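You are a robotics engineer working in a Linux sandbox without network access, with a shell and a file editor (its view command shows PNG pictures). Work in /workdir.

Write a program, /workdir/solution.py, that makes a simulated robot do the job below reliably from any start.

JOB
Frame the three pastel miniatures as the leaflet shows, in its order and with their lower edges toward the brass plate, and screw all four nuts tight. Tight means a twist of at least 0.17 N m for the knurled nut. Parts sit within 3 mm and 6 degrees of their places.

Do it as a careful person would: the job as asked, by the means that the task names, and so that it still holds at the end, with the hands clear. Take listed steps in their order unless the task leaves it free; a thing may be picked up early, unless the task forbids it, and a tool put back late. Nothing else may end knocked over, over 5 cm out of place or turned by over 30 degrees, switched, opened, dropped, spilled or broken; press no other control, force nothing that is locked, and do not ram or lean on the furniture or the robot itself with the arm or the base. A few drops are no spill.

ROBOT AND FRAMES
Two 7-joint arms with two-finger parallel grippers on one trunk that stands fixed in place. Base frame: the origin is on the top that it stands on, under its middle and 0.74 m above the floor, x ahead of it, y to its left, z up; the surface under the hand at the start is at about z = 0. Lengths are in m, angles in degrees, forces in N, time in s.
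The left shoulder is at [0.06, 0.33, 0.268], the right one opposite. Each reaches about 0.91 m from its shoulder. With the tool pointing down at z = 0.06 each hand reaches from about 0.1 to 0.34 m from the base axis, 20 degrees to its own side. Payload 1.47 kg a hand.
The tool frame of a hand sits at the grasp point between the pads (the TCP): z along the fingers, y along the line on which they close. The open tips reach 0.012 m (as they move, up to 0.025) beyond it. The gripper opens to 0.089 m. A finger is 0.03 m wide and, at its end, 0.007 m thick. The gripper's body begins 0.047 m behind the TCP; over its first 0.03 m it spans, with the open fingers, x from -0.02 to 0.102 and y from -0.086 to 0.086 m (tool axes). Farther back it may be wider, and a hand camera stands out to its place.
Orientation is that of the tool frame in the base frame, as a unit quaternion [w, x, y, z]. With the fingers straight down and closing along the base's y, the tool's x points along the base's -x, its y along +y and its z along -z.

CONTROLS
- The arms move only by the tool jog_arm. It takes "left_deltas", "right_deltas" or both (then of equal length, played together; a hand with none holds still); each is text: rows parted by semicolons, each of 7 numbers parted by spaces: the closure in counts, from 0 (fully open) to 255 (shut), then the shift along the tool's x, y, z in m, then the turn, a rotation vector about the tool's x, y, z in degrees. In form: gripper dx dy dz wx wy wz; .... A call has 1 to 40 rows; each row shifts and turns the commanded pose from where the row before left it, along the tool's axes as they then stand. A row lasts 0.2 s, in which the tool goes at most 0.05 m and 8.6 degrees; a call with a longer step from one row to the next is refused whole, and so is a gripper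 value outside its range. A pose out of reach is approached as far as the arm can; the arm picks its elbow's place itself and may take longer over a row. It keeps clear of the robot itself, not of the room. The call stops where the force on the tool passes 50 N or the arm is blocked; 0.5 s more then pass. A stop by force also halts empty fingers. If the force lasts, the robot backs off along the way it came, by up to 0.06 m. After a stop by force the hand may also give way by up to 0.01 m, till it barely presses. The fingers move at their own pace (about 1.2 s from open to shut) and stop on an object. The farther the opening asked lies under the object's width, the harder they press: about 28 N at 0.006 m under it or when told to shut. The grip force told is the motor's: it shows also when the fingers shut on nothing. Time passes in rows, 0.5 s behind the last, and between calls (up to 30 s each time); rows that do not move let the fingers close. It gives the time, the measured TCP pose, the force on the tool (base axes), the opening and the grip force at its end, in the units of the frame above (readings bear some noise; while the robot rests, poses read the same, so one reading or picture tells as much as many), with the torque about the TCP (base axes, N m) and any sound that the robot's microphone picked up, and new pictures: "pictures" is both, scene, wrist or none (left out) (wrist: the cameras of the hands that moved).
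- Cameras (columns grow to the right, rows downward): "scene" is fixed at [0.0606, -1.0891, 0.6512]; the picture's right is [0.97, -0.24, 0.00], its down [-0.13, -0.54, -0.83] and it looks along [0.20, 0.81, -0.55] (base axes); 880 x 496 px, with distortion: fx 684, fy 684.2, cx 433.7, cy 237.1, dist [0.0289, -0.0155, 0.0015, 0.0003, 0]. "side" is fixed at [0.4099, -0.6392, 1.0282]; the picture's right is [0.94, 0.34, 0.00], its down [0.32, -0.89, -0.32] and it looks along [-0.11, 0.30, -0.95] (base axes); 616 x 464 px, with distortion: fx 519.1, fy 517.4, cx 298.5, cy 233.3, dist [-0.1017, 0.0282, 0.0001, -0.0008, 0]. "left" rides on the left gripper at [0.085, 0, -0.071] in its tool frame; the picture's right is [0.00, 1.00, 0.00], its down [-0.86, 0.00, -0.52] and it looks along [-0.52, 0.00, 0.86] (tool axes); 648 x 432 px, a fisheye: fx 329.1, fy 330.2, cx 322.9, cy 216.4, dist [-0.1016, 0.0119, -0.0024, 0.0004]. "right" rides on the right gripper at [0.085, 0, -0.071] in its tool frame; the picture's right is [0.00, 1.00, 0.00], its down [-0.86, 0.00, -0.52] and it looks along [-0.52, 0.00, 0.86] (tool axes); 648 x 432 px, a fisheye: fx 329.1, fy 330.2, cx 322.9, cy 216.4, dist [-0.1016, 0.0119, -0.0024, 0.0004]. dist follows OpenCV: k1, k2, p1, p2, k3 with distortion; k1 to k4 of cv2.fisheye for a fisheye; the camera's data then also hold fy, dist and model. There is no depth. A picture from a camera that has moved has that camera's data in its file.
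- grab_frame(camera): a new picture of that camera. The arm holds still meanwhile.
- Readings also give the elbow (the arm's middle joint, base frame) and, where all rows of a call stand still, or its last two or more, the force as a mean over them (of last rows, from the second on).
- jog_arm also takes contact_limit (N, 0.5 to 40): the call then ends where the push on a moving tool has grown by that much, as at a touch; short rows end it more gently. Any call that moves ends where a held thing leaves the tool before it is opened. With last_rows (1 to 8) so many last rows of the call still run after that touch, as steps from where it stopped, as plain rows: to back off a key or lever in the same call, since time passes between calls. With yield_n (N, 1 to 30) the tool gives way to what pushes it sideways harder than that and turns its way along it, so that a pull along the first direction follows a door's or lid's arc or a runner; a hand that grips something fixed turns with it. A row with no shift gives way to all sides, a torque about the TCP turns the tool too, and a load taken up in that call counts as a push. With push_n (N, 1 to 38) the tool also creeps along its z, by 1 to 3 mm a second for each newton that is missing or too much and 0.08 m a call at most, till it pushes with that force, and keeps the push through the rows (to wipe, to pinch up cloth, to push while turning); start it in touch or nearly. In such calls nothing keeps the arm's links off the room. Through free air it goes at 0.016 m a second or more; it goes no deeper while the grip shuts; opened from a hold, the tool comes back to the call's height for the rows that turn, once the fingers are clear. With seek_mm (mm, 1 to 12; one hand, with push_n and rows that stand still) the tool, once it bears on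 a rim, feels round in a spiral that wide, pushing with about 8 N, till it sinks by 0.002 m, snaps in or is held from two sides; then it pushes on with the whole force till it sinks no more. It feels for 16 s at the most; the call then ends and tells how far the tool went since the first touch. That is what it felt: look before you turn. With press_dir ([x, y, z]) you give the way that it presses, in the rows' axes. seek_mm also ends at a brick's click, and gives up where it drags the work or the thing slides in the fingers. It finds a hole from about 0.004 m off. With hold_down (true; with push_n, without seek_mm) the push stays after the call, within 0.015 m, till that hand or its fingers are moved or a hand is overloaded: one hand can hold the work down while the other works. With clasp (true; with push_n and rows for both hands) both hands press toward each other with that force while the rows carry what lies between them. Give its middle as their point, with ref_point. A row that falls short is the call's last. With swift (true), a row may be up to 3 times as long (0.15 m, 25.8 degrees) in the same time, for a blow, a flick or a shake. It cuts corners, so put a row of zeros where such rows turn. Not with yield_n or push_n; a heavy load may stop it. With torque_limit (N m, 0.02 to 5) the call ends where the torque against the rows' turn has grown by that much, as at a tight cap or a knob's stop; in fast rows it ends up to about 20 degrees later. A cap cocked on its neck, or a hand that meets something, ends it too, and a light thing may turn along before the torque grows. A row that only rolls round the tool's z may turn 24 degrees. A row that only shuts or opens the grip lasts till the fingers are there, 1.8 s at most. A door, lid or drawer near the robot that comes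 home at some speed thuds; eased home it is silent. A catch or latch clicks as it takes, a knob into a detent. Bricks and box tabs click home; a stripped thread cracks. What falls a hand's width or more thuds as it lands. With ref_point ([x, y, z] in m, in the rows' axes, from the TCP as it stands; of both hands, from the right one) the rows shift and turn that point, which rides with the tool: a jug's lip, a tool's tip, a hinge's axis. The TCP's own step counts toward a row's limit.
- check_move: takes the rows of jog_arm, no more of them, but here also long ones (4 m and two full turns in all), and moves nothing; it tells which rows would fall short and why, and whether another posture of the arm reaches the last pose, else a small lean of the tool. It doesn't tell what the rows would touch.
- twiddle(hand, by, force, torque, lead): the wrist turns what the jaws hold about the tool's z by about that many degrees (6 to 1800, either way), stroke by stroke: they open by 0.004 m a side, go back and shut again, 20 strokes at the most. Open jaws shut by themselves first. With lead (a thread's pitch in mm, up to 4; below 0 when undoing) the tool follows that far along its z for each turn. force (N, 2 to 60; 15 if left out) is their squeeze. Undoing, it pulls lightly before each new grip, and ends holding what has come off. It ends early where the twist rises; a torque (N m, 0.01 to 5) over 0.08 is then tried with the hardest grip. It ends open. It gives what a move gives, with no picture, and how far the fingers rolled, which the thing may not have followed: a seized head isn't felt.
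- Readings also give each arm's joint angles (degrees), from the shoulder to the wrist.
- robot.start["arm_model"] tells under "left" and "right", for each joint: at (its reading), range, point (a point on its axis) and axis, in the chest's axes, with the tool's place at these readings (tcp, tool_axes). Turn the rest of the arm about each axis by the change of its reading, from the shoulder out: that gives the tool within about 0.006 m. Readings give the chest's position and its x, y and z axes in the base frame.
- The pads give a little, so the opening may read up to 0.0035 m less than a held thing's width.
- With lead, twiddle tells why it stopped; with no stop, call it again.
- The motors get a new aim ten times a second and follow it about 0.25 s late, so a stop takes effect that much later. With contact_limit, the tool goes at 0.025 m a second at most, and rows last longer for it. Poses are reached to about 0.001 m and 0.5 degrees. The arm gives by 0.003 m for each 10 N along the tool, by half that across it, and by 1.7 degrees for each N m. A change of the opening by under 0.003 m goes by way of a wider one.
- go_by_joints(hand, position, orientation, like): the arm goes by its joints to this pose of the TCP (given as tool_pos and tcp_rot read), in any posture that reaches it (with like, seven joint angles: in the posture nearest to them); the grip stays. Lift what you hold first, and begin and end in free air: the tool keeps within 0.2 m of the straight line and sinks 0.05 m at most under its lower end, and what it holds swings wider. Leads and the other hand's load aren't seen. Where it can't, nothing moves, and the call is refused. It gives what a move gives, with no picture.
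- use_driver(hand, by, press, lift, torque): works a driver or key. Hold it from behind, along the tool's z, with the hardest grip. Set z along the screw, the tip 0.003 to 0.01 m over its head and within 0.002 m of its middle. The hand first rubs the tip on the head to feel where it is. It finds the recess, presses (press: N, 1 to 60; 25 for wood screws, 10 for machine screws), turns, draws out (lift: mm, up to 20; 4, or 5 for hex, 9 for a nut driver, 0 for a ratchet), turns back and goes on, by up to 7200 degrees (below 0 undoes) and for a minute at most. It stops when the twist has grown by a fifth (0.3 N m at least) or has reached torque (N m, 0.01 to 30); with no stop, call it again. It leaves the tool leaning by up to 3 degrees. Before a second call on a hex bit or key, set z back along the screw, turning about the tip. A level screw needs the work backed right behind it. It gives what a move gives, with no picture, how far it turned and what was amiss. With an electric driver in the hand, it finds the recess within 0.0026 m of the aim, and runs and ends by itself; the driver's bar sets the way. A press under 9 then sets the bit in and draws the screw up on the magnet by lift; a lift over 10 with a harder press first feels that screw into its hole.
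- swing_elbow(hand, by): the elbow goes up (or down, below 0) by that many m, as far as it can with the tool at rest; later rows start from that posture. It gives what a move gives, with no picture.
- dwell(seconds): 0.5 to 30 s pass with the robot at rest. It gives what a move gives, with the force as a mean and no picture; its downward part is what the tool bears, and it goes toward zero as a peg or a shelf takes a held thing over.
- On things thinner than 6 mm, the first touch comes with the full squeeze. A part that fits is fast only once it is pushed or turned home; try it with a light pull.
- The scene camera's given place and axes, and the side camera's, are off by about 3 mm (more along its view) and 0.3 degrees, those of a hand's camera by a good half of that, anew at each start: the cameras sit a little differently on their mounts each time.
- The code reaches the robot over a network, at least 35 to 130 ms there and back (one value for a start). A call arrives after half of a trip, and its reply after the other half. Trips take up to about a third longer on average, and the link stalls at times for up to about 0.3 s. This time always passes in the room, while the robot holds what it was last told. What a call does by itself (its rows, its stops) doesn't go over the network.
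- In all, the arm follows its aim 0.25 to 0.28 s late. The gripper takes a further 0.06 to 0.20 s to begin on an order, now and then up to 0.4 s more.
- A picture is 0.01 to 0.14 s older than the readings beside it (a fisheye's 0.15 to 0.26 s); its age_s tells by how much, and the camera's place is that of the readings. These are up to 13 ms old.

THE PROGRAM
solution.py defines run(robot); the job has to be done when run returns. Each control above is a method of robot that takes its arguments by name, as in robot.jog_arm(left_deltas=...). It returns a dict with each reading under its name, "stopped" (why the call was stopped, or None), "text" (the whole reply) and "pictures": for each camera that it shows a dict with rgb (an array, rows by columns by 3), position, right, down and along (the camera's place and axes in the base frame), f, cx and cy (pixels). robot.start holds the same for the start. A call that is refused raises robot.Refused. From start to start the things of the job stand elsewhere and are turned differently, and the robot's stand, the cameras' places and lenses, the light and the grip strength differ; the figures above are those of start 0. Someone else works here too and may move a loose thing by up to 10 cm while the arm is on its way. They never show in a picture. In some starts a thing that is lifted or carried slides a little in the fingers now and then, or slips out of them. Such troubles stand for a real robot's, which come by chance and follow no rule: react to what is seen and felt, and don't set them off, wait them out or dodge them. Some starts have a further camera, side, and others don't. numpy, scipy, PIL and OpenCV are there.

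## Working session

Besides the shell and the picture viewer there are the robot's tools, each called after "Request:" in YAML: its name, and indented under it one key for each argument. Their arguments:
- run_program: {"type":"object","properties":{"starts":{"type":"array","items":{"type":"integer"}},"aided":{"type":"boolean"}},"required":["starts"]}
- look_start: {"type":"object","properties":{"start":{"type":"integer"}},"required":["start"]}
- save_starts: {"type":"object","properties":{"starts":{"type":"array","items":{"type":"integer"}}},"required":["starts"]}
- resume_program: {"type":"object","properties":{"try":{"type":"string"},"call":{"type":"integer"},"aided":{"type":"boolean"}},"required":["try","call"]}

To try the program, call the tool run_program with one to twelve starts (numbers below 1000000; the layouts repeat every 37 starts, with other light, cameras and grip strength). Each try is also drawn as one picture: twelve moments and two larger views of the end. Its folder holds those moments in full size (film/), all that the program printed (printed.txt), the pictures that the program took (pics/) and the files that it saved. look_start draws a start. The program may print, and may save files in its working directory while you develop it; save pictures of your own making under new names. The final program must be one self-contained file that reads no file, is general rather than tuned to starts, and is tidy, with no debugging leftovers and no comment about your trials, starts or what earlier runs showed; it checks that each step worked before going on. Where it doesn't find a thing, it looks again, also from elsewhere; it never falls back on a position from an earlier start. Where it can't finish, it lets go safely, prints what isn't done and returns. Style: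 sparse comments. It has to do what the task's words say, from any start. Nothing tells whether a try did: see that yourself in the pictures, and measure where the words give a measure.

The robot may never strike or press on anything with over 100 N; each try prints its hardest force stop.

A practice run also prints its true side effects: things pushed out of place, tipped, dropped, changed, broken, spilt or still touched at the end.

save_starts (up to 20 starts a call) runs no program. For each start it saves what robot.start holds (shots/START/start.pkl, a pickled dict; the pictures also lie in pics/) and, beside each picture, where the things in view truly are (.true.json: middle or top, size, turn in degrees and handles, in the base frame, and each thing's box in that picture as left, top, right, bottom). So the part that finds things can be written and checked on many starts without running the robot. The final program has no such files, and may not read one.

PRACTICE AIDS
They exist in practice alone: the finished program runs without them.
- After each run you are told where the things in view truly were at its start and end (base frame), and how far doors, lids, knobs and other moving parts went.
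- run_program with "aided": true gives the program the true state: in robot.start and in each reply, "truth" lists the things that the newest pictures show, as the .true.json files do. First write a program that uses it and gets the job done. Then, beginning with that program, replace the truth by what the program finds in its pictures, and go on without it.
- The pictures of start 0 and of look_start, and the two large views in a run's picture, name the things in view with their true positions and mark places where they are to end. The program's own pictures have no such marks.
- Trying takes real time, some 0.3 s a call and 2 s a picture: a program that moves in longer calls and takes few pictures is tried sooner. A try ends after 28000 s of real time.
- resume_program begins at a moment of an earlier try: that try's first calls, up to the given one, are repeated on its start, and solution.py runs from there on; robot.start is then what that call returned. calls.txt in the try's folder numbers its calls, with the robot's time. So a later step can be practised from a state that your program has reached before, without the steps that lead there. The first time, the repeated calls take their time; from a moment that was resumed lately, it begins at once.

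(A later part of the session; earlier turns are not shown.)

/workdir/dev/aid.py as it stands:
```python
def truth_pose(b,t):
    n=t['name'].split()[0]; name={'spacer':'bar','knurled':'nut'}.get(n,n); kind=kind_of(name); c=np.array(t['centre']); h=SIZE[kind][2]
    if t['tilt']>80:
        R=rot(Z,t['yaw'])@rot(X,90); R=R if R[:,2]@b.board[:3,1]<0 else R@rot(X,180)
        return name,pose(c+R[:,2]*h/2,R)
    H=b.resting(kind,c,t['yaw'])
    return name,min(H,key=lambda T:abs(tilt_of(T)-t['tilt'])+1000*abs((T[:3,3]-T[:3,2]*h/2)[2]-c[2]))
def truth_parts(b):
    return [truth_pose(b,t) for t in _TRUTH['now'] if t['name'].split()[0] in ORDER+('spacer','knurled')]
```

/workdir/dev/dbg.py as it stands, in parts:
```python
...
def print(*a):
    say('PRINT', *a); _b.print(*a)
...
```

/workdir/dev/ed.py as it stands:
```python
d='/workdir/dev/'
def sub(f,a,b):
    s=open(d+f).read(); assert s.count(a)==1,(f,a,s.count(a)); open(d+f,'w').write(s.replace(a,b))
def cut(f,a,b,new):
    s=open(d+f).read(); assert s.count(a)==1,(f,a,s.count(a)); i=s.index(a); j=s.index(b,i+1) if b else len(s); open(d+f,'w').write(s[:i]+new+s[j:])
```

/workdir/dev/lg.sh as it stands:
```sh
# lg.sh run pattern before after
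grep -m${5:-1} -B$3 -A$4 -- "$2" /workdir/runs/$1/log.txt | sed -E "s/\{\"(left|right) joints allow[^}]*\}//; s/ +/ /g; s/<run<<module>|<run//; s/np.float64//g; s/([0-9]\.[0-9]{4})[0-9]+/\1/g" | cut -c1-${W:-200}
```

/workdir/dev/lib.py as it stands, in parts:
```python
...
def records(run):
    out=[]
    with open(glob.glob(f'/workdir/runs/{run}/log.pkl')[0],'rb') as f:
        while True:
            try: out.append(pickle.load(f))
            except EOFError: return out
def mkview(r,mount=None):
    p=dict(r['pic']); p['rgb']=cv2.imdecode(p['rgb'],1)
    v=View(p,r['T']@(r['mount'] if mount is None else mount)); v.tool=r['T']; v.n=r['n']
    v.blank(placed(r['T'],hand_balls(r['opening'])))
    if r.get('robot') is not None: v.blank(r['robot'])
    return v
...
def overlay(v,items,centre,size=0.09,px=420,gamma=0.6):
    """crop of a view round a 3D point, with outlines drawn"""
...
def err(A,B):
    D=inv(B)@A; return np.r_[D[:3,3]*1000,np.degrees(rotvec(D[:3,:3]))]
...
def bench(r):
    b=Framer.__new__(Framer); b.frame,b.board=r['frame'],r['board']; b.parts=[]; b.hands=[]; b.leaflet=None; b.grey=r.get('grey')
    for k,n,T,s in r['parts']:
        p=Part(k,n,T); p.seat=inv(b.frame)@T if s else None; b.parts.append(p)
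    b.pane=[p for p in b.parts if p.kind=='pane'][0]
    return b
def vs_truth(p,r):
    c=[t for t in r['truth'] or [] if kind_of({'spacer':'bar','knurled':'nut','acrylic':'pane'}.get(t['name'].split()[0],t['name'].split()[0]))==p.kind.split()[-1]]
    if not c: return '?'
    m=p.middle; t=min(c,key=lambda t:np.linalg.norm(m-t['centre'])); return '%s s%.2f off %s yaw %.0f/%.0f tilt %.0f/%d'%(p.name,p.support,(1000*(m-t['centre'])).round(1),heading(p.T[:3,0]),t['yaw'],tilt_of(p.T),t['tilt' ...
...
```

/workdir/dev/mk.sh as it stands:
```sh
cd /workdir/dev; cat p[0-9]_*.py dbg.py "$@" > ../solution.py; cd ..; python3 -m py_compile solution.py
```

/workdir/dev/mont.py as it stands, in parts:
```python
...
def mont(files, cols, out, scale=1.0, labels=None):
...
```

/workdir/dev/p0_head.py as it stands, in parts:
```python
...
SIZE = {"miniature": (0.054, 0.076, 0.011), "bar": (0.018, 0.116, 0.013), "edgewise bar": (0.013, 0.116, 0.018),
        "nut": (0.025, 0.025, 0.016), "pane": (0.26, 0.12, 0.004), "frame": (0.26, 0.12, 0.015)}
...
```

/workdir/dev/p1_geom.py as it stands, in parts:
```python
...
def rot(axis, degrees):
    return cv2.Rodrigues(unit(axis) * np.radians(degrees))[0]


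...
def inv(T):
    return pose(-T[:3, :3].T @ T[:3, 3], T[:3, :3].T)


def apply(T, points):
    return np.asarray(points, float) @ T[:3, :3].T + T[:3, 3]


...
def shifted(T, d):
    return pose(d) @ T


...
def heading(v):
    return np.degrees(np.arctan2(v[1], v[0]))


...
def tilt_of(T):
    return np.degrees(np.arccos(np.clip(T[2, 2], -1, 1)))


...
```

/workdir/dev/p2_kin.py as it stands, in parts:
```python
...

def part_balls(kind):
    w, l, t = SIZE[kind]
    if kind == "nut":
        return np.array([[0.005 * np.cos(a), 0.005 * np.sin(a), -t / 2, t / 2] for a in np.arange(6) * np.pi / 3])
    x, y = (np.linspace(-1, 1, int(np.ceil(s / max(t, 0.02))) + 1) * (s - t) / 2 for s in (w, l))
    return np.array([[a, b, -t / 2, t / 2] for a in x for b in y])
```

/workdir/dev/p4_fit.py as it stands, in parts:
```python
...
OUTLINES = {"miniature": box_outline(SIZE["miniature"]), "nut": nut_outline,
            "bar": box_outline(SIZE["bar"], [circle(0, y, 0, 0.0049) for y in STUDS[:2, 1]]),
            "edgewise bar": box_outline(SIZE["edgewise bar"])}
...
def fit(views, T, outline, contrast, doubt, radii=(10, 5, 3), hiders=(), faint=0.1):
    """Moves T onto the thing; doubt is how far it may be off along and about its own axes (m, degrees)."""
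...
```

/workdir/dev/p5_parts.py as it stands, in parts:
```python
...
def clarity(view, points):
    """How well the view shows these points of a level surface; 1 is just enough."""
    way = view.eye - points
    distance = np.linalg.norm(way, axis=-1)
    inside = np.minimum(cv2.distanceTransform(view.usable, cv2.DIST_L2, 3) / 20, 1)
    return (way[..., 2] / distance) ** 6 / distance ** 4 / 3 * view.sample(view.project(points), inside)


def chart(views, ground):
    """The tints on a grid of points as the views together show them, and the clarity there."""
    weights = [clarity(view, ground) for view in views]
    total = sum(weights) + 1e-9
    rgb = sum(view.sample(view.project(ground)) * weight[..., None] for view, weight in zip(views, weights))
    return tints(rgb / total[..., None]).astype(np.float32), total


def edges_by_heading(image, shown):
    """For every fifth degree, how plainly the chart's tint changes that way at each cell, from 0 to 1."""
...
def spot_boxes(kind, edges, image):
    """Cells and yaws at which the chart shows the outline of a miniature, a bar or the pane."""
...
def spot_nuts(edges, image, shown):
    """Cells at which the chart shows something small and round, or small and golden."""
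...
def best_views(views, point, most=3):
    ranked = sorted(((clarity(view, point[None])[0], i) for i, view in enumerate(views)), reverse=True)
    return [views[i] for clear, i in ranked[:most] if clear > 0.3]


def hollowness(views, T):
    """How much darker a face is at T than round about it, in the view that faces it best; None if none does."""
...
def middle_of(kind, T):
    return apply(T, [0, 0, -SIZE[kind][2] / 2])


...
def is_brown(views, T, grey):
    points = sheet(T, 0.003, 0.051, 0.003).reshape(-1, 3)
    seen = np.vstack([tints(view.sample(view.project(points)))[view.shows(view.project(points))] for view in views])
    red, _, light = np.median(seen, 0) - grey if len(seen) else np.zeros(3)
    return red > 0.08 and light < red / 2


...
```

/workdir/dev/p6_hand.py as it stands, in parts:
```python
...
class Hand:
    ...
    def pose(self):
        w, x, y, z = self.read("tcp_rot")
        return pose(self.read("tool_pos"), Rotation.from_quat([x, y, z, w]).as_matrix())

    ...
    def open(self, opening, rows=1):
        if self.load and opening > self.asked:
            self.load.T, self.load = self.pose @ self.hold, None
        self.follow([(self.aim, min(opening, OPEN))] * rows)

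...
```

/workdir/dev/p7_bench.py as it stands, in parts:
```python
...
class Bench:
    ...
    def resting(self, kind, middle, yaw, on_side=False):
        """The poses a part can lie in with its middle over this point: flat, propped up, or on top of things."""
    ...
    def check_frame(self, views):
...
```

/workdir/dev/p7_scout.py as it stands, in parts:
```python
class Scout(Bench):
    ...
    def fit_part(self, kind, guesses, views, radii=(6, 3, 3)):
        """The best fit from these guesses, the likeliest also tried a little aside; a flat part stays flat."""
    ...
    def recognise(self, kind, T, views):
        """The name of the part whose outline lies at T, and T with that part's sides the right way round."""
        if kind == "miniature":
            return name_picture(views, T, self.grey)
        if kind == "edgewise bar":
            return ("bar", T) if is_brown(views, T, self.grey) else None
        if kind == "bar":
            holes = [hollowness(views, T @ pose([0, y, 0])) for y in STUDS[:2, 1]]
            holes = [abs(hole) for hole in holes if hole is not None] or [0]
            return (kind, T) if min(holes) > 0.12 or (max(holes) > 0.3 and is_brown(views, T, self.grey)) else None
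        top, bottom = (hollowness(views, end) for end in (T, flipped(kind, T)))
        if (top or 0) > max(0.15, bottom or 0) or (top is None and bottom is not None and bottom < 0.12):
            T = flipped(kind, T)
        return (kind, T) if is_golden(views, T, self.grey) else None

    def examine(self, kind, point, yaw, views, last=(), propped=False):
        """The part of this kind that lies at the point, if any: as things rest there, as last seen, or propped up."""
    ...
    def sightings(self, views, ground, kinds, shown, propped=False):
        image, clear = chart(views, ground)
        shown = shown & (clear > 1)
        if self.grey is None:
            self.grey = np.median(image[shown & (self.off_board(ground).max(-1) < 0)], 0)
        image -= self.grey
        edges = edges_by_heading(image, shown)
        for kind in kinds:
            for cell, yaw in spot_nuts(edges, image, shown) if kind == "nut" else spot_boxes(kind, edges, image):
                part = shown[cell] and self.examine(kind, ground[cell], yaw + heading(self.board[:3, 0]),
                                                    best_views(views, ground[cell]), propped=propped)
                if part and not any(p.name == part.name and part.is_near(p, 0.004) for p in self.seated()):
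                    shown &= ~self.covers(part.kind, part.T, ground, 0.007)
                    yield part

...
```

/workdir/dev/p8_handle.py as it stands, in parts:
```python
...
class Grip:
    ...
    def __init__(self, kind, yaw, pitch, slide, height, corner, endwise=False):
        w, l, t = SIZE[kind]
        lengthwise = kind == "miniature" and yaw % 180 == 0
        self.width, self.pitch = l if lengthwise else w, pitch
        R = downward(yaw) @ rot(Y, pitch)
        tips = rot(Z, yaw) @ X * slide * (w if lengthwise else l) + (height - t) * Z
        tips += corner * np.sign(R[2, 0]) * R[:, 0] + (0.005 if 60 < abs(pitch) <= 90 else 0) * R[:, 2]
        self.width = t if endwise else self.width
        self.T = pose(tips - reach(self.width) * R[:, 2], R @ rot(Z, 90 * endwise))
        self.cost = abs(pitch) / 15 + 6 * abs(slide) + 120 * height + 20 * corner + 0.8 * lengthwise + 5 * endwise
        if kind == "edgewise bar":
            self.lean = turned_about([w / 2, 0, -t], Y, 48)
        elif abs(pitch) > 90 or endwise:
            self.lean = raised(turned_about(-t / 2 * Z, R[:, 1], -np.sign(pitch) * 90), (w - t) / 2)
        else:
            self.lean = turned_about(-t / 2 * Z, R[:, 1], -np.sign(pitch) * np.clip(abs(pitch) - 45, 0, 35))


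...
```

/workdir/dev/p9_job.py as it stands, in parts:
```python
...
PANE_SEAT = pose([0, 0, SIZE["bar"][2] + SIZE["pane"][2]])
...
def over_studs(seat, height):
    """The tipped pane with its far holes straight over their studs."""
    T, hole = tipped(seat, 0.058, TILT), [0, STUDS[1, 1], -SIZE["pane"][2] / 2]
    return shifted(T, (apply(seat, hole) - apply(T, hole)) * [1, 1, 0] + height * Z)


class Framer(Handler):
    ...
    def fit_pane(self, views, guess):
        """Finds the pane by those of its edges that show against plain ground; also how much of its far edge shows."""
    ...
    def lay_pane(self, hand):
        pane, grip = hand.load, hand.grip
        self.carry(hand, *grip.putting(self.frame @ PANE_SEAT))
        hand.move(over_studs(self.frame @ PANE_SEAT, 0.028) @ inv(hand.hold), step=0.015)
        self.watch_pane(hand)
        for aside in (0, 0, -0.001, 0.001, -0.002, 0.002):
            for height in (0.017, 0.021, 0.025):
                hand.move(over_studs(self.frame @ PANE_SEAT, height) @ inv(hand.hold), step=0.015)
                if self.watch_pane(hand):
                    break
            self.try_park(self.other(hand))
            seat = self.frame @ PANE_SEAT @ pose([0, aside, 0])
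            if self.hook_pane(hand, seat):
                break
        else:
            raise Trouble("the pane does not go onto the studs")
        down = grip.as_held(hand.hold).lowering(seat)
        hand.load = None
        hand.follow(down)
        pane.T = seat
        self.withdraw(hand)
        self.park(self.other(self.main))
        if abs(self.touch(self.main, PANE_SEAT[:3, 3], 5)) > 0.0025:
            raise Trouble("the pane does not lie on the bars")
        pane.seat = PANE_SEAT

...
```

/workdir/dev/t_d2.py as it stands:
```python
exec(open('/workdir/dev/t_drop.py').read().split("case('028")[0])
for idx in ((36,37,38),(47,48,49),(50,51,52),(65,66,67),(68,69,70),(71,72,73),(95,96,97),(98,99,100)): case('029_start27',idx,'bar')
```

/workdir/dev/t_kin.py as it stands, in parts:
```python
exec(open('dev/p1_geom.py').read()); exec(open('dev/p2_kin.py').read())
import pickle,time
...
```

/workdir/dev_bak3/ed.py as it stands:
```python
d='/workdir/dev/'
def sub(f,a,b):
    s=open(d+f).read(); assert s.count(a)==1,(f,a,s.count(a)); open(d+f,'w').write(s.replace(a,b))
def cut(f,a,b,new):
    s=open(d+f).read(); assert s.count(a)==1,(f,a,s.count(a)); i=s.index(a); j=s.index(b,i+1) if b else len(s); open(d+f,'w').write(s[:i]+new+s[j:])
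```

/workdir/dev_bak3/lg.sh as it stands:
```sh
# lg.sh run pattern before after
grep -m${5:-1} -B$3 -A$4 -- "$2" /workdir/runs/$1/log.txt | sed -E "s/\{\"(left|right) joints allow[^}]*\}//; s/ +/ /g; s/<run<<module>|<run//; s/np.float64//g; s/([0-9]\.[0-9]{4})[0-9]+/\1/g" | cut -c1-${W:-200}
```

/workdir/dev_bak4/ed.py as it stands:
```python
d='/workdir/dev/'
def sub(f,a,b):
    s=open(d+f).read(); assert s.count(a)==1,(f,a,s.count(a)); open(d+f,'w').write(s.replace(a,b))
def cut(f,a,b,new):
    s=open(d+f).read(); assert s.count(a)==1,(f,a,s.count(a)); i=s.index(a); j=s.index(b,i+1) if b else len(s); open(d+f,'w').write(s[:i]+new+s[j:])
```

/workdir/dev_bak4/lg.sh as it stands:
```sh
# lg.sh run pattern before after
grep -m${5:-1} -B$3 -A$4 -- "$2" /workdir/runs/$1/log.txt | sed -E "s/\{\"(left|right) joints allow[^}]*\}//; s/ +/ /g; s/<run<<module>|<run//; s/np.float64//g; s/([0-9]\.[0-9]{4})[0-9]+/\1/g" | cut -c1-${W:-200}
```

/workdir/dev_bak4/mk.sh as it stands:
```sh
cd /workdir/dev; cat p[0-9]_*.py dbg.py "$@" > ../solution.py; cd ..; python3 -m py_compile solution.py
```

View /workdir/v/a.png

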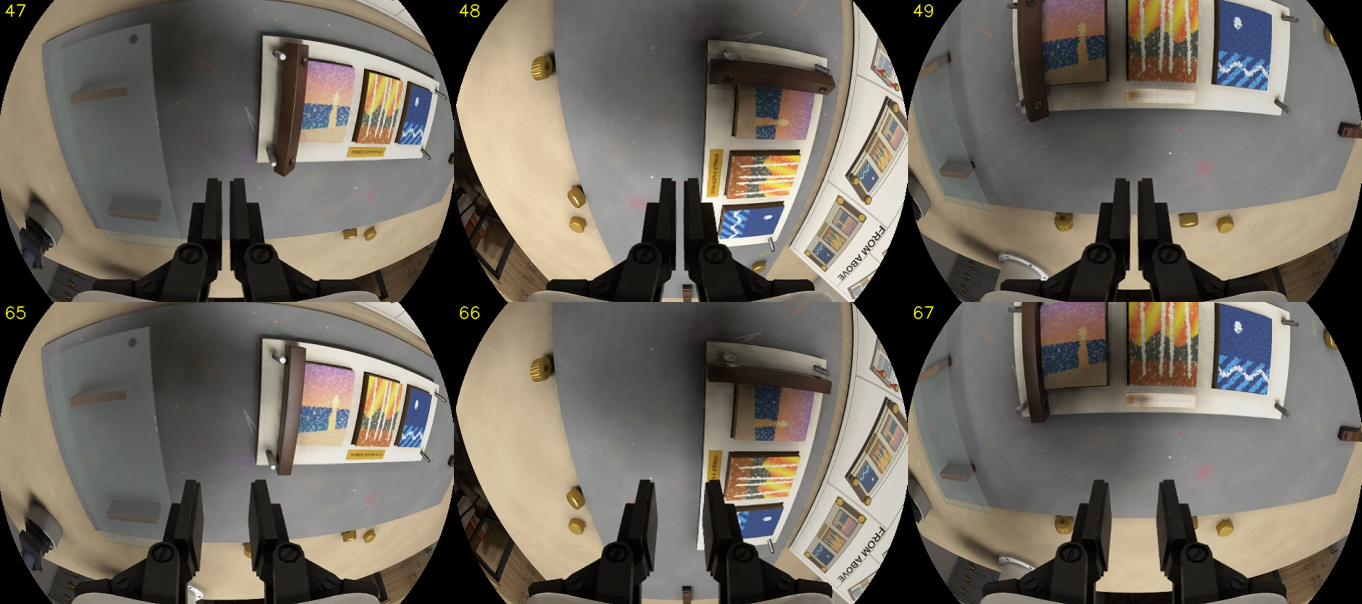

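```bash
cd /workdir/dev && cat > t_d3.py <<'E'
from lib import *
R=records('029_start27'); idx=(65,66,67); r=R[idx[0]]; b=bench(r); views=[mkview(R[i]) for i in idx]
b.parts=[p for p in b.parts if p.T is not None]
t=[t for t in r['truth'] if 'spacer' in t['name']]; print([(x['centre'],x['yaw'],x['tilt']) for x in t])
c=np.array(min(t,key=lambda x:np.linalg.norm(np.array(x['centre'])-b.frame[:3,3]))['centre'])
ground=b.ground(c,0.15)
for z in (0.028,0.036,0.044):
    g=ground*[1,1,0]+z*Z; image,clear=chart(views,g); image-=b.grey; e=edges_by_heading(image,clear>1)
    for kind in ('bar','edgewise bar'):
        for cell,yaw in spot_boxes(kind,e,image):
            if np.linalg.norm((g[cell]-c)[:2])<0.02:
                V=best_views(views,g[cell]); y=yaw+heading(b.board[:3,0]); p=b.examine('bar',g[cell],y,V,propped=True)
                print(z,kind,(1000*(g[cell]-c)).round(),y,is_brown(V,pose(g[cell],rot(Z,y)),b.grey),p and vs_truth(p,r))
T=pose(c+0.009*Z,rot(Z,-46)); print(b.fit_part('edgewise bar',[T],views)[1], is_brown(views,T,b.grey))
print([ (P[2,3].round(4),round(tilt_of(P))) for P in b.resting('edgewise bar',c+0.009*Z,-46)])
T,_=b.fit_part('edgewise bar',[T],views)
mont([overlay(v,[(T,OUTLINES['edgewise bar'],(0,255,0))],c,0.12) for v in views],3,'/workdir/v/a.png',1)
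E
python3 t_d3.py
```

```text
[([0.745, -0.523, 0.017], 46.0, 0), ([0.476, -0.155, 0.034], 92.0, 90)]
0.028 bar [-10.  13.  -6.] -45.15878418280053 False None
0.028 bar [ 9. 14. -6.] -45.15878418280053 True None
0.028 edgewise bar [-10.  13.  -6.] -45.15878418280053 False None
0.028 edgewise bar [ 1. -1. -6.] -45.15878418280053 True bar s0.78 off [-0.2 -0.3  0.4] yaw -46/92 tilt 1/90
0.036 bar [-11.  11.   2.] -45.15878418280053 False None
0.036 edgewise bar [-11.  14.   2.] -45.15878418280053 False None
0.036 edgewise bar [-0.  0.  2.] -45.15878418280053 True bar s0.78 off [-0.1 -0.3  0.4] yaw -46/92 tilt 1/90
0.044 bar [-11.  14.  10.] -45.15878418280053 False None
0.044 edgewise bar [-13.  13.  10.] -45.15878418280053 False None
0.7844387297527242 True
[(np.float64(0.028), 0), (np.float64(0.0444), 51), (np.float64(0.051), 0), (np.float64(0.043), 0)]
```

View /workdir/v/a.png

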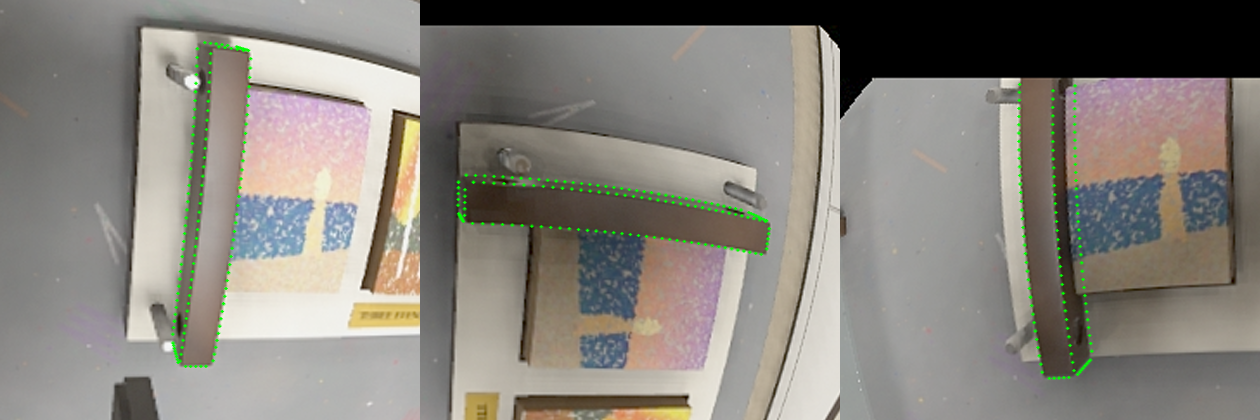

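```bash
cd /workdir/dev && python3 - <<'E'
from ed import *
sub('p7_scout.py','''            for cell, yaw in spot_nuts(edges, image, shown) if kind == "nut" else spot_boxes(kind, edges, image):
''','''            spots = spot_nuts(edges, image, shown) if kind == "nut" else spot_boxes(kind, edges, image)
            for cell, yaw in spots + (spot_boxes("edgewise bar", edges, image) if propped and kind == "bar" else []):
''')
E
sed -i 's/for idx in .*: case/for idx in ((47,48,49),(65,66,67),(95,96,97)): case/' t_d2.py; python3 t_d2.py; cd ..; f(){ grep -v -E '^    (view|[lr] go_|[lr] jog|[lr] twi)' runs/$1/log.txt | sed -E "s/ +/ /g; s/np.float64//g" | cut -c1-170; }; f 029_start12 | sed -n '/mounted pane/,/INJECT drop nut/p' | head -50; echo; f 029_start3 | grep -A14 -B8 'take the nut slipped'; echo;  f 029_start24 | grep -A8 -B8 -E 'met something|HOOKED False'
```

```text
029_start27 (47, 48, 49) ['bar'] [] 68s [('b', 'bar s1.00 off [ 0.4 -0.7 -0.5] yaw 46/46 tilt 0/0'), ('b', 'bar s0.78 off [0.2 0.2 0.1] yaw -45/-45 tilt 45/43')]
029_start27 (65, 66, 67) ['bar'] ['bar'] 49s [('b', 'bar s1.00 off [ 0.4 -0.7 -0.5] yaw 46/46 tilt 0/0')]
029_start27 (95, 96, 97) ['bar'] ['bar'] 56s [('b', 'bar s1.00 off [ 0.2 -0.4 -0.5] yaw 46/46 tilt 0/0')]
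CHECKPOINT 300 mounted pane
MOUNT nut
 > look_round
 loose nut[ 620 -500 18] nut[ 646 -596 18] nut[ 805 -337 12]t34 nut[ 755 -488 18]
 located nut off [0.3 0.3 0.1] yaw -45/-36 tilt 42/42
 loose nut[ 620 -500 18] nut[ 646 -596 18] nut[ 805 -337 13]t42 nut[ 755 -488 18]
TROUBLE in locate the nut is not where it was seen
PRINT Trying again: the nut is not where it was seen.
CHECKPOINT 320 recover nut
 > look_round
 loose nut[ 620 -500 18] nut[ 646 -596 18] nut[ 755 -488 18] nut[ 874 -349 8]
MOUNT nut
 located nut off [0.5 0.3 0. ] yaw -45/-9 tilt 0/0
 loose nut[ 620 -501 18] nut[ 646 -596 18] nut[ 755 -488 18] nut[ 874 -349 8]
 located nut off [0.6 0.2 0. ] yaw -45/-9 tilt 180/0
TROUBLE in take the nut is not where it was seen
PRINT Trying again: the nut is not where it was seen.
CHECKPOINT 342 recover nut
 > look_round
 loose nut[ 646 -596 18] nut[ 755 -488 18] nut[ 874 -349 8] nut[ 619 -501 18]
MOUNT nut
 located nut off [0.4 0.5 0. ] yaw -45/-9 tilt 0/0
 loose nut[ 646 -596 18] nut[ 755 -488 18] nut[ 874 -349 8] nut[ 619 -501 18]
 located nut off [0.2 0.5 0. ] yaw -45/-9 tilt 0/0
TOOK nut right 0 0.5 True
 > screw_on
 ARRIVE off [-2. 0. 2.2] follow<move<carry<line_up<screw_on<mount
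 gauged nut [ 0.01 -0.03 0.73 -0.01 -0. 0. ] off [0. 0.3 0.7] yaw -45/-8 tilt 0/0
 gauged nut [ 0.11 -0.02 0.16 -0.01 0.07 0. ] off [-0. -0.2 0.3] yaw -45/-8 tilt 0/0
 ARRIVE off [-0.9 -0.8 -2.8] follow<move<screw_on<mount<assemble
CHECKPOINT 382 mounted nut
MOUNT nut
 located nut off [ 0.3 -0.1 0. ] yaw -45/80 tilt 0/0
 loose nut[ 646 -596 18] nut[ 755 -488 18] nut[ 874 -349 8]
 located nut off [ 0.2 -0.1 0. ] yaw -45/80 tilt 0/0
TOOK nut right 0 0.5 True
 > screw_on
INJECT drop nut 6 10

HOOKED True
TOUCH height -0.0001
CHECKPOINT 396 mounted pane
MOUNT nut
 located nut off [ 0. -0.2 0. ] yaw -90/-121 tilt 0/0
 loose nut[ 257 -132 18] nut[ 224 -221 18] nut[311 225 18] nut[177 171 8]
 located nut off [-0. -0.1 0. ] yaw -90/-121 tilt 0/0
 !! l jog_arm the nut slipped out of the fingers follow<move<take o 0.0158 [0.3108 0.2255 0.1141] t718.2 7
TROUBLE in take the nut slipped out of the fingers
PRINT Trying again: the nut slipped out of the fingers.
CHECKPOINT 411 recover nut
 > look_round
 ARRIVE off [ 4.8 -88.5 -24.3] swing<go<look_from<<genexpr><look_round<recover
TROUBLE in arrive stopped (left hand): the held thing left the tool; the commanded pose is now the measured one
 loose nut[ 257 -132 18] nut[ 224 -221 18] nut[177 171 8] nut[312 226 18]
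MOUNT nut
 located nut off [ 0.1 -0.2 0. ] yaw -90/-123 tilt 0/0
 loose nut[ 257 -132 18] nut[ 224 -221 18] nut[177 171 8] nut[312 226 18]
 located nut off [ 0.1 -0.1 0. ] yaw -90/-123 tilt 0/0
TOOK nut left 0 0.5 True
 > screw_on
 gauged nut [ 0.47 0.03 -0. -0.01 -0.59 -0. ] off [ 0.1 -0.3 0.8] yaw -90/-123 tilt 1/0
 gauged nut [-0.03 -0.03 -0.02 -0.01 0.06 0. ] off [ 0.2 -0.1 -0. ] yaw -90/-123 tilt 0/1

MOUNT pane
 loose nut[275 128 18] nut[ 197 -129 8] nut[317 223 18] nut[339 -83 18]
 pane found True off [ 0.3 -0.2 0. ] yaw 180/0 tilt 0/0
TOOK pane left -10
CHECKPOINT 331 pane held
 > lay_pane
 watched [-1.54 -2.26 -0.54 -0.77 -0.77 0.89] off [-1. 1.2 0.2] yaw -89/91 tilt 13/13
 watched [-0.76 0.2 -0.61 -0.3 -0.42 -0.31] off [-0.4 2.6 -0.5] yaw -90/90 tilt 12/12
HOOKED False
 watched [-0.14 -0.06 0.57 -0.08 0.13 0.25] off [-0.6 2.5 0.1] yaw -90/90 tilt 12/12
 ARRIVE off [-0.6 2.8 1.3] swing<go<<genexpr><park<lay_pane<mount
HOOKED True
TOUCH height -0.0001
CHECKPOINT 393 mounted pane
MOUNT nut
 located nut off [-0. 0.2 0. ] yaw -90/166 tilt 0/0
 loose nut[275 128 18] nut[ 197 -129 8] nut[317 222 18] nut[339 -83 18]
--
 gauged nut [-0.23 -0.2 0.54 0.04 -0.27 0. ] off [ 0.1 0.5 -0.2] yaw -90/-97 tilt 0/0
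 gauged nut [ 0.1 -0.06 0.11 0.03 -0.03 0. ] off [-0.2 0.7 0.4] yaw -90/-97 tilt 0/0
 ARRIVE off [-1.6 0.5 -2.8] follow<move<screw_on<mount<assemble
CHECKPOINT 544 mounted nut
MOUNT nut
 located nut off [-0.2 0.2 0. ] yaw -90/29 tilt 0/0
 loose nut[ 197 -129 8]
 located nut off [-0.2 0.4 0. ] yaw -90/29 tilt 0/0
TROUBLE in take the fingers met something on their way to the nut
PRINT Trying again: the fingers met something on their way to the nut.
CHECKPOINT 557 recover nut
 > look_round
 loose nut[ 197 -129 8]
MOUNT nut
 located nut off [-0.1 -0.2 -0. ] yaw -90/29 tilt 0/0
 loose nut[ 197 -129 8]
 located nut off [-0.3 -0.1 0. ] yaw -90/29 tilt 0/0
TOOK nut left 0 0.5 True
```

```bash
cd /workdir && W=170 sh dev/lg.sh 029_start24 'met something' 6 2; W=170 sh dev/lg.sh 029_start24 'HOOKED False' 8 0;  W=170 sh dev/lg.sh 029_start24 'HOOKED True' 8 0; cd dev; cat > t_h.py <<'E'
from lib import *
rows=[]
for f in sorted(glob.glob('/workdir/runs/029_*/log.pkl'))+sorted(glob.glob('/workdir/runs/026_*/log.pkl')):
    run=f.split('/')[-2]
    try: R=records(run)
    except Exception: continue
    for r in R:
        if not r['truth'] or r['load'] or r.get('grey') is None: continue
        v=None
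        for t in r['truth']:
            if 'knurled' in t['name'] and (t['tilt']<3 or t['tilt']>177) and t['centre'][2]<0.045:
                v=v or mkview(r); T=pose(np.array(t['centre'])+0.008*Z)
                if clarity(v,T[None,:3,3])[0]<4: continue
                T,s=fit([v],T,OUTLINES['nut'],other_colour,[0.002,0.002,0,0,0,0],(4,3))
                h=hollowness([v],T)
                if h is not None and s>0.6: rows.append((t['tilt']>90,h,run,r['n'],np.linalg.norm(v.eye-T[:3,3]),T[:3,3]))
for up in (False,True):
    H=sorted([x for x in rows if x[0]==up],key=lambda x:x[1]); print(up,len(H),np.percentile([x[1] for x in H],[0,5,50,95,99,100]) if H else '')
    print([(round(x[1],2),x[2][4:],x[3],round(x[4],2)) for x in (H[:8] if up else H[-10:])])
pickle.dump(rows,open('h.pkl','wb'))
E
python3 t_h.py | sed 's/np.float[0-9]*//g'
```

```text
 l jog #552 896s [ 0.1483 -0.1279 0.1178] o0.0381 F [-0.3, -0.4, -0.5] follow<open<take
 l jog #553 898s [ 0.1983 -0.1302 0.0586] o0.0381 F [0.2, 0.3, 0.0] follow<move<take
 view 107 l look<take<mount<assemble
 located nut off [-0.2 0.4 0. ] yaw -90/29 tilt 0/0
 l jog #556 900s [ 0.199 -0.1292 0.0556] o0.0381 F [0.2, 0.2, -0.3] follow<move<take
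 l jog #557 903s [ 0.1967 -0.1294 0.032 ] o0.0381 F [-0.4, -0.9, 0.9] TOUCH feel<take
TROUBLE in take the fingers met something on their way to the nut
PRINT Trying again: the fingers met something on their way to the nut.
CHECKPOINT 557 recover nut
 r go_ #352 561s [0.5281 0.0649 0.2336] o0.0888 F [-0.3, -0.7, -1.3] [ 40 28 0 78 0 74 -140] swing<go<<genexpr>
 r go_ #353 563s [ 0.6306 -0.328 0.2763] o0.0888 F [0.5, -0.5, 0.7] [ 0 19 0 85 0 76 -105] swing<go<<genexpr>
 r go_ #354 565s [ 0.4623 -0.6651 0.313 ] o0.0888 F [-0.3, -0.8, 0.9] [-39 9 -1 92 0 79 -70] swing<go<<genexpr>
 r go_ #355 568s [ 0.1433 -0.7956 0.3408] o0.0888 F [-0.7, -0.3, 0.1] [-56 -1 -23 100 0 81 -35] swing<go<<genexpr>
 r go_ #356 570s [-0.1492 -0.6929 0.3602] o0.0888 F [-0.2, 0.4, 1.2] [-117 -11 -3 107 0 84 1] swing<go<<genexpr>
 r go_ #357 572s [-0.15 -0.694 0.2609] o0.0888 F [-0.2, 0.4, 0.5] [-115 -11 -5 123 -1 68 1] swing<go<<genexpr>
 l jog #358 572s [0.3626 0.1484 0.0803] o0.0039 F [0.0, 0.5, -1.7] follow<move<hook_pane
 l jog #360 576s [0.361 0.1486 0.0701] o0.0046 F [-0.3, 1.0, 0.6] TOUCH feel<hook_pane
HOOKED False
 r go_ #377 602s [ 0.5165 -0.1411 0.1922] o0.0888 F [0.4, 0.2, -0.4] [-55 31 64 117 31 61 -50] swing<go<<genexpr>
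 r go_ #378 605s [ 0.4872 -0.5193 0.1883] o0.0888 F [0.5, -0.8, 0.7] [-89 16 54 116 24 66 -35] swing<go<<genexpr>
 r go_ #379 606s [ 0.1951 -0.7538 0.2349] o0.0888 F [-1.2, 0.8, -0.3] [-120 1 40 115 16 72 -21] swing<go<<genexpr>
 r go_ #380 607s [-0.1506 -0.6907 0.3212] o0.0888 F [0.8, 0.2, 0.9] [-148 -13 25 114 6 78 -5] swing<go<<genexpr>
 ARRIVE off [-0.6 2.8 1.3] swing<go<<genexpr><park<lay_pane<mount
 r go_ #381 609s [-0.1497 -0.6935 0.2601] o0.0888 F [0.6, 0.2, 0.1] [-146 -12 24 123 5 68 -4] swing<go<<genexpr>
 l jog #382 610s [0.3612 0.1484 0.0805] o0.0041 F [0.1, -0.2, -1.7] follow<move<hook_pane
 l jog #384 613s [0.3613 0.1487 0.0671] o0.0041 F [-1.7, 2.9, -1.8] feel<hook_pane
HOOKED True
False 724 [-0.116 -0.019 -0.001  0.042  0.103  0.175]
[((0.09), 'start12', 78, (0.19)), ((0.1), 'start1', 57, (0.18)), ((0.1), 'start20', 61, (0.19)), ((0.12), 'start11', 66, (0.2)), ((0.12), 'start3', 100, (0.18)), ((0.15), 'start12', 73, (0.19)), ((0.16), 'start35', 65, (0.18)), ((0.16), 'start12', 79, (0.19)), ((0.17), 'start12', 162, (0.19)), ((0.17), 'start12', 73, (0.19))]
True 17 [0.501 0.595 1.438 2.021 2.262 2.323]
[((0.5), 'start12', 95, (0.15)), ((0.62), 'start12', 93, (0.2)), ((0.98), 'start11', 63, (0.19)), ((1.05), 'start12', 88, (0.22)), ((1.05), 'start12', 113, (0.2)), ((1.13), 'start12', 89, (0.21)), ((1.22), 'start12', 91, (0.2)), ((1.32), 'start12', 87, (0.19))]
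```

```bash
cd /workdir/dev && python3 - <<'E'
from ed import *
cut('p2_kin.py','def part_balls(kind):',None,'''def part_balls(kind):
    w, l, t = SIZE[kind]
    if kind == "nut":
        return np.array([[0.005 * np.cos(a), 0.005 * np.sin(a), -t / 2, t / 2] for a in np.arange(6) * np.pi / 3])
    d = min(w, t)
    x, y, z = (np.linspace(-1, 1, int(np.ceil(s / 0.02)) + 1 if s > d else 1) * (s - d) / 2 for s in (w, l, t))
    return np.array([[a, b, c - t / 2, d / 2] for a in x for b in y for c in z])
''')
sub('p7_scout.py','max(0.15, bottom or 0)','max(0.27, bottom or 0)')
E
sed -i 's/((47,48,49),(65/((65/' t_d2.py; python3 t_d2.py; cat > t_w3.py <<'E'
from lib import *
S=pickle.load(open('/workdir/dev/watch.pkl','rb'))
for run,a,c in S:
    b=bench(a); V=[mkview(a),mkview(c)]
    t=[t for t in c['truth'] if 'pane' in t['name']][0]; f=[t for t in c['truth']+a['truth'] if 'frame back' in t['name']][0]
    b.check_frame(V)
    T=over_studs(b.frame@PANE_SEAT,0.02); T=shifted(T,np.array(t['centre'])-middle_of('pane',T))
    F,s,far=b.fit_pane(V,T); e=err(F,T); fe=1000*(b.frame[:3,3]-f['centre'])@b.frame[:3,:3]
    print(run,a['n'],a['side'][0],'eyes',[round(apply(inv(b.frame),v.eye)[0],3) for v in V],'pane',e[:3].round(1),'frame',fe[:2].round(1),'rel',(e[:2]-fe[:2]).round(1))
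E
python3 t_w3.py | sed 's/np.float64//g'
```

```text
029_start27 (65, 66, 67) ['bar'] [] 50s [('b', 'bar s1.00 off [ 0.4 -0.7 -0.5] yaw 46/46 tilt 0/0'), ('e', 'bar s0.80 off [0.3 0.1 0.4] yaw -46/92 tilt 1/90')]
029_start27 (95, 96, 97) ['bar'] [] 10s [('b', 'bar s1.00 off [ 0.2 -0.4 -0.5] yaw 46/46 tilt 0/0'), ('e', 'bar s0.83 off [-0.2 -0.1  0.4] yaw -46/92 tilt 2/90')]
025_start0 49 r eyes [(0.086), (-0.084)] pane [-0.4 -0.8 -1.1] frame [0.4 0.2] rel [-0.8 -1. ]
025_start0 51 r eyes [(-0.084), (0.085)] pane [-0.5 -0.9 -1.1] frame [0.3 0.1] rel [-0.7 -1. ]
026_start1 48 r eyes [(0.085), (-0.039)] pane [-1.1 -0.9 -0.1] frame [-0.2  0.2] rel [-0.9 -1.1]
026_start1 50 r eyes [(-0.04), (0.085)] pane [-1.8 -0.1  0. ] frame [-0.2  0.3] rel [-1.6 -0.4]
026_start10 52 r eyes [(0.085), (-0.085)] pane [-0.4  0.1 -1.5] frame [ 0.2 -0.4] rel [-0.6  0.5]
026_start10 54 r eyes [(-0.085), (0.084)] pane [ 0.8 -0.1 -0.5] frame [ 0.3 -0.2] rel [0.5 0.1]
026_start11 50 r eyes [(0.086), (-0.039)] pane [-1.1 -0.3 -0.1] frame [-0.4 -0.1] rel [-0.7 -0.2]
026_start11 52 r eyes [(-0.039), (0.084)] pane [-1.4 -0.8  0.5] frame [-0.4 -0.1] rel [-1.  -0.8]
026_start12 69 l eyes [(-0.085), (0.04)] pane [ 0.2 -0.4 -1.5] frame [-0.3 -0.6] rel [0.5 0.2]
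026_start12 71 l eyes [(0.039), (-0.085)] pane [ 0.2  0.5 -2.4] frame [ 0.8 -0.7] rel [-0.6  1.2]
026_start20 57 r eyes [(0.085), (-0.085)] pane [ 0.   0.3 -0.8] frame [ 0.3 -0. ] rel [-0.3  0.4]
026_start20 59 r eyes [(-0.085), (0.086)] pane [-0.  -0.2 -0.6] frame [ 0.1 -0. ] rel [-0.2 -0.2]
026_start32 48 r eyes [(0.086), (-0.04)] pane [-0.3 -0.1 -1.8] frame [-0.4 -0.3] rel [0.1 0.2]
026_start32 50 r eyes [(-0.041), (0.085)] pane [-1.8 -0.2 -0. ] frame [-0.4 -0. ] rel [-1.4 -0.2]
026_start35 48 r eyes [(0.085), (-0.084)] pane [ 0.1 -0.3 -1.2] frame [-0.5 -0.2] rel [ 0.5 -0.1]
026_start35 50 r eyes [(-0.085), (0.085)] pane [ 0.2  0.6 -1.9] frame [-0.4 -0.1] rel [0.7 0.7]
026_start4 48 r eyes [(0.086), (-0.085)] pane [-0.2  0.5 -1.2] frame [ 0.6 -0.4] rel [-0.8  1. ]
026_start4 50 r eyes [(-0.085), (0.086)] pane [-0.8 -0.8 -1. ] frame [ 0.5 -0.5] rel [-1.3 -0.4]
026_start5 96 l eyes [(-0.085), (0.04)] pane [ 0.7  0.6 -2.5] frame [-0.2 -0.8] rel [0.9 1.3]
026_start5 98 l eyes [(0.086), (-0.084)] pane [-1.5 -1.  -3. ] frame [-0.9 -0.3] rel [-0.7 -0.7]
028_start12 60 l eyes [(-0.085), (0.04)] pane [ 0.4  0.2 -2.4] frame [-0.4  0.2] rel [0.9 0. ]
028_start12 62 l eyes [(0.04), (-0.085)] pane [ 0.7  0.6 -2.4] frame [-0.1  0.4] rel [0.8 0.2]
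029_start0 71 r eyes [(0.085), (-0.086)] pane [-0.2 -0.4 -0.8] frame [ 0.5 -0.7] rel [-0.7  0.3]
029_start0 73 r eyes [(-0.085), (0.085)] pane [-0.6 -0.7 -1.4] frame [ 0.5 -0.6] rel [-1.1 -0.1]
029_start12 60 l eyes [(-0.084), (0.041)] pane [ 0.5  0.  -1.9] frame [-0.   0.4] rel [ 0.6 -0.3]
029_start12 62 l eyes [(0.041), (-0.085)] pane [ 0.9  0.3 -2. ] frame [-0.   0.2] rel [0.9 0.2]
029_start24 72 r eyes [(0.086), (-0.04)] pane [-1.3 -0.7 -0.4] frame [-0.6  0.3] rel [-0.7 -1. ]
029_start24 74 r eyes [(-0.04), (0.085)] pane [-1.5  0.4 -1.3] frame [-0.9  0.3] rel [-0.6  0.1]
029_start3 79 r eyes [(0.086), (-0.04)] pane [-1.3 -0.7 -0.5] frame [-0.2 -0.1] rel [-1.2 -0.6]
029_start3 81 r eyes [(-0.04), (0.085)] pane [-1.3 -0.5 -0.2] frame [-0.2 -0.1] rel [-1.2 -0.4]
015_start1 0 r eyes [(0.085), (0.085)] pane [ 0.9 -0.5  0.1] frame [-0.8  0.1] rel [ 1.7 -0.6]
016_start4 0 r eyes [(0.085), (-0.085)] pane [ 0.1 -0.6 -1.3] frame [ 0.  -0.8] rel [0.1 0.1]
016_start4 2 r eyes [(-0.085), (0.085)] pane [ 0.2  0.5 -1.6] frame [-0.1 -0.4] rel [0.3 0.9]
018_start1 0 r eyes [(0.085), (-0.04)] pane [-2.  -0.9 -0.1] frame [-0.5  0. ] rel [-1.4 -0.9]
018_start1 2 r eyes [(-0.04), (0.085)] pane [-2.1 -1.1  0.2] frame [-0.6 -0.2] rel [-1.5 -0.9]
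019_start4 0 r eyes [(0.085), (-0.085)] pane [-0.1 -0.2 -1.1] frame [-0.3 -0.9] rel [0.1 0.7]
019_start4 2 r eyes [(-0.085), (0.085)] pane [ 0.7  0.8 -1.3] frame [-0.1 -0.4] rel [0.8 1.2]
```

```bash
cd /workdir/dev && python3 - <<'E'
from ed import *
sub('p9_job.py','for aside in (0, 0, -0.001, 0.001, -0.002, 0.002):','for aside in (0 * X, 0 * X, -X, X, -Y, Y, -2 * X, 2 * X, -2 * Y, 2 * Y):')
sub('p9_job.py','pose([0, aside, 0])','pose(0.001 * aside)')
E
cd ..; sh dev/mk.sh trace.py
```

```text
(no output)
```

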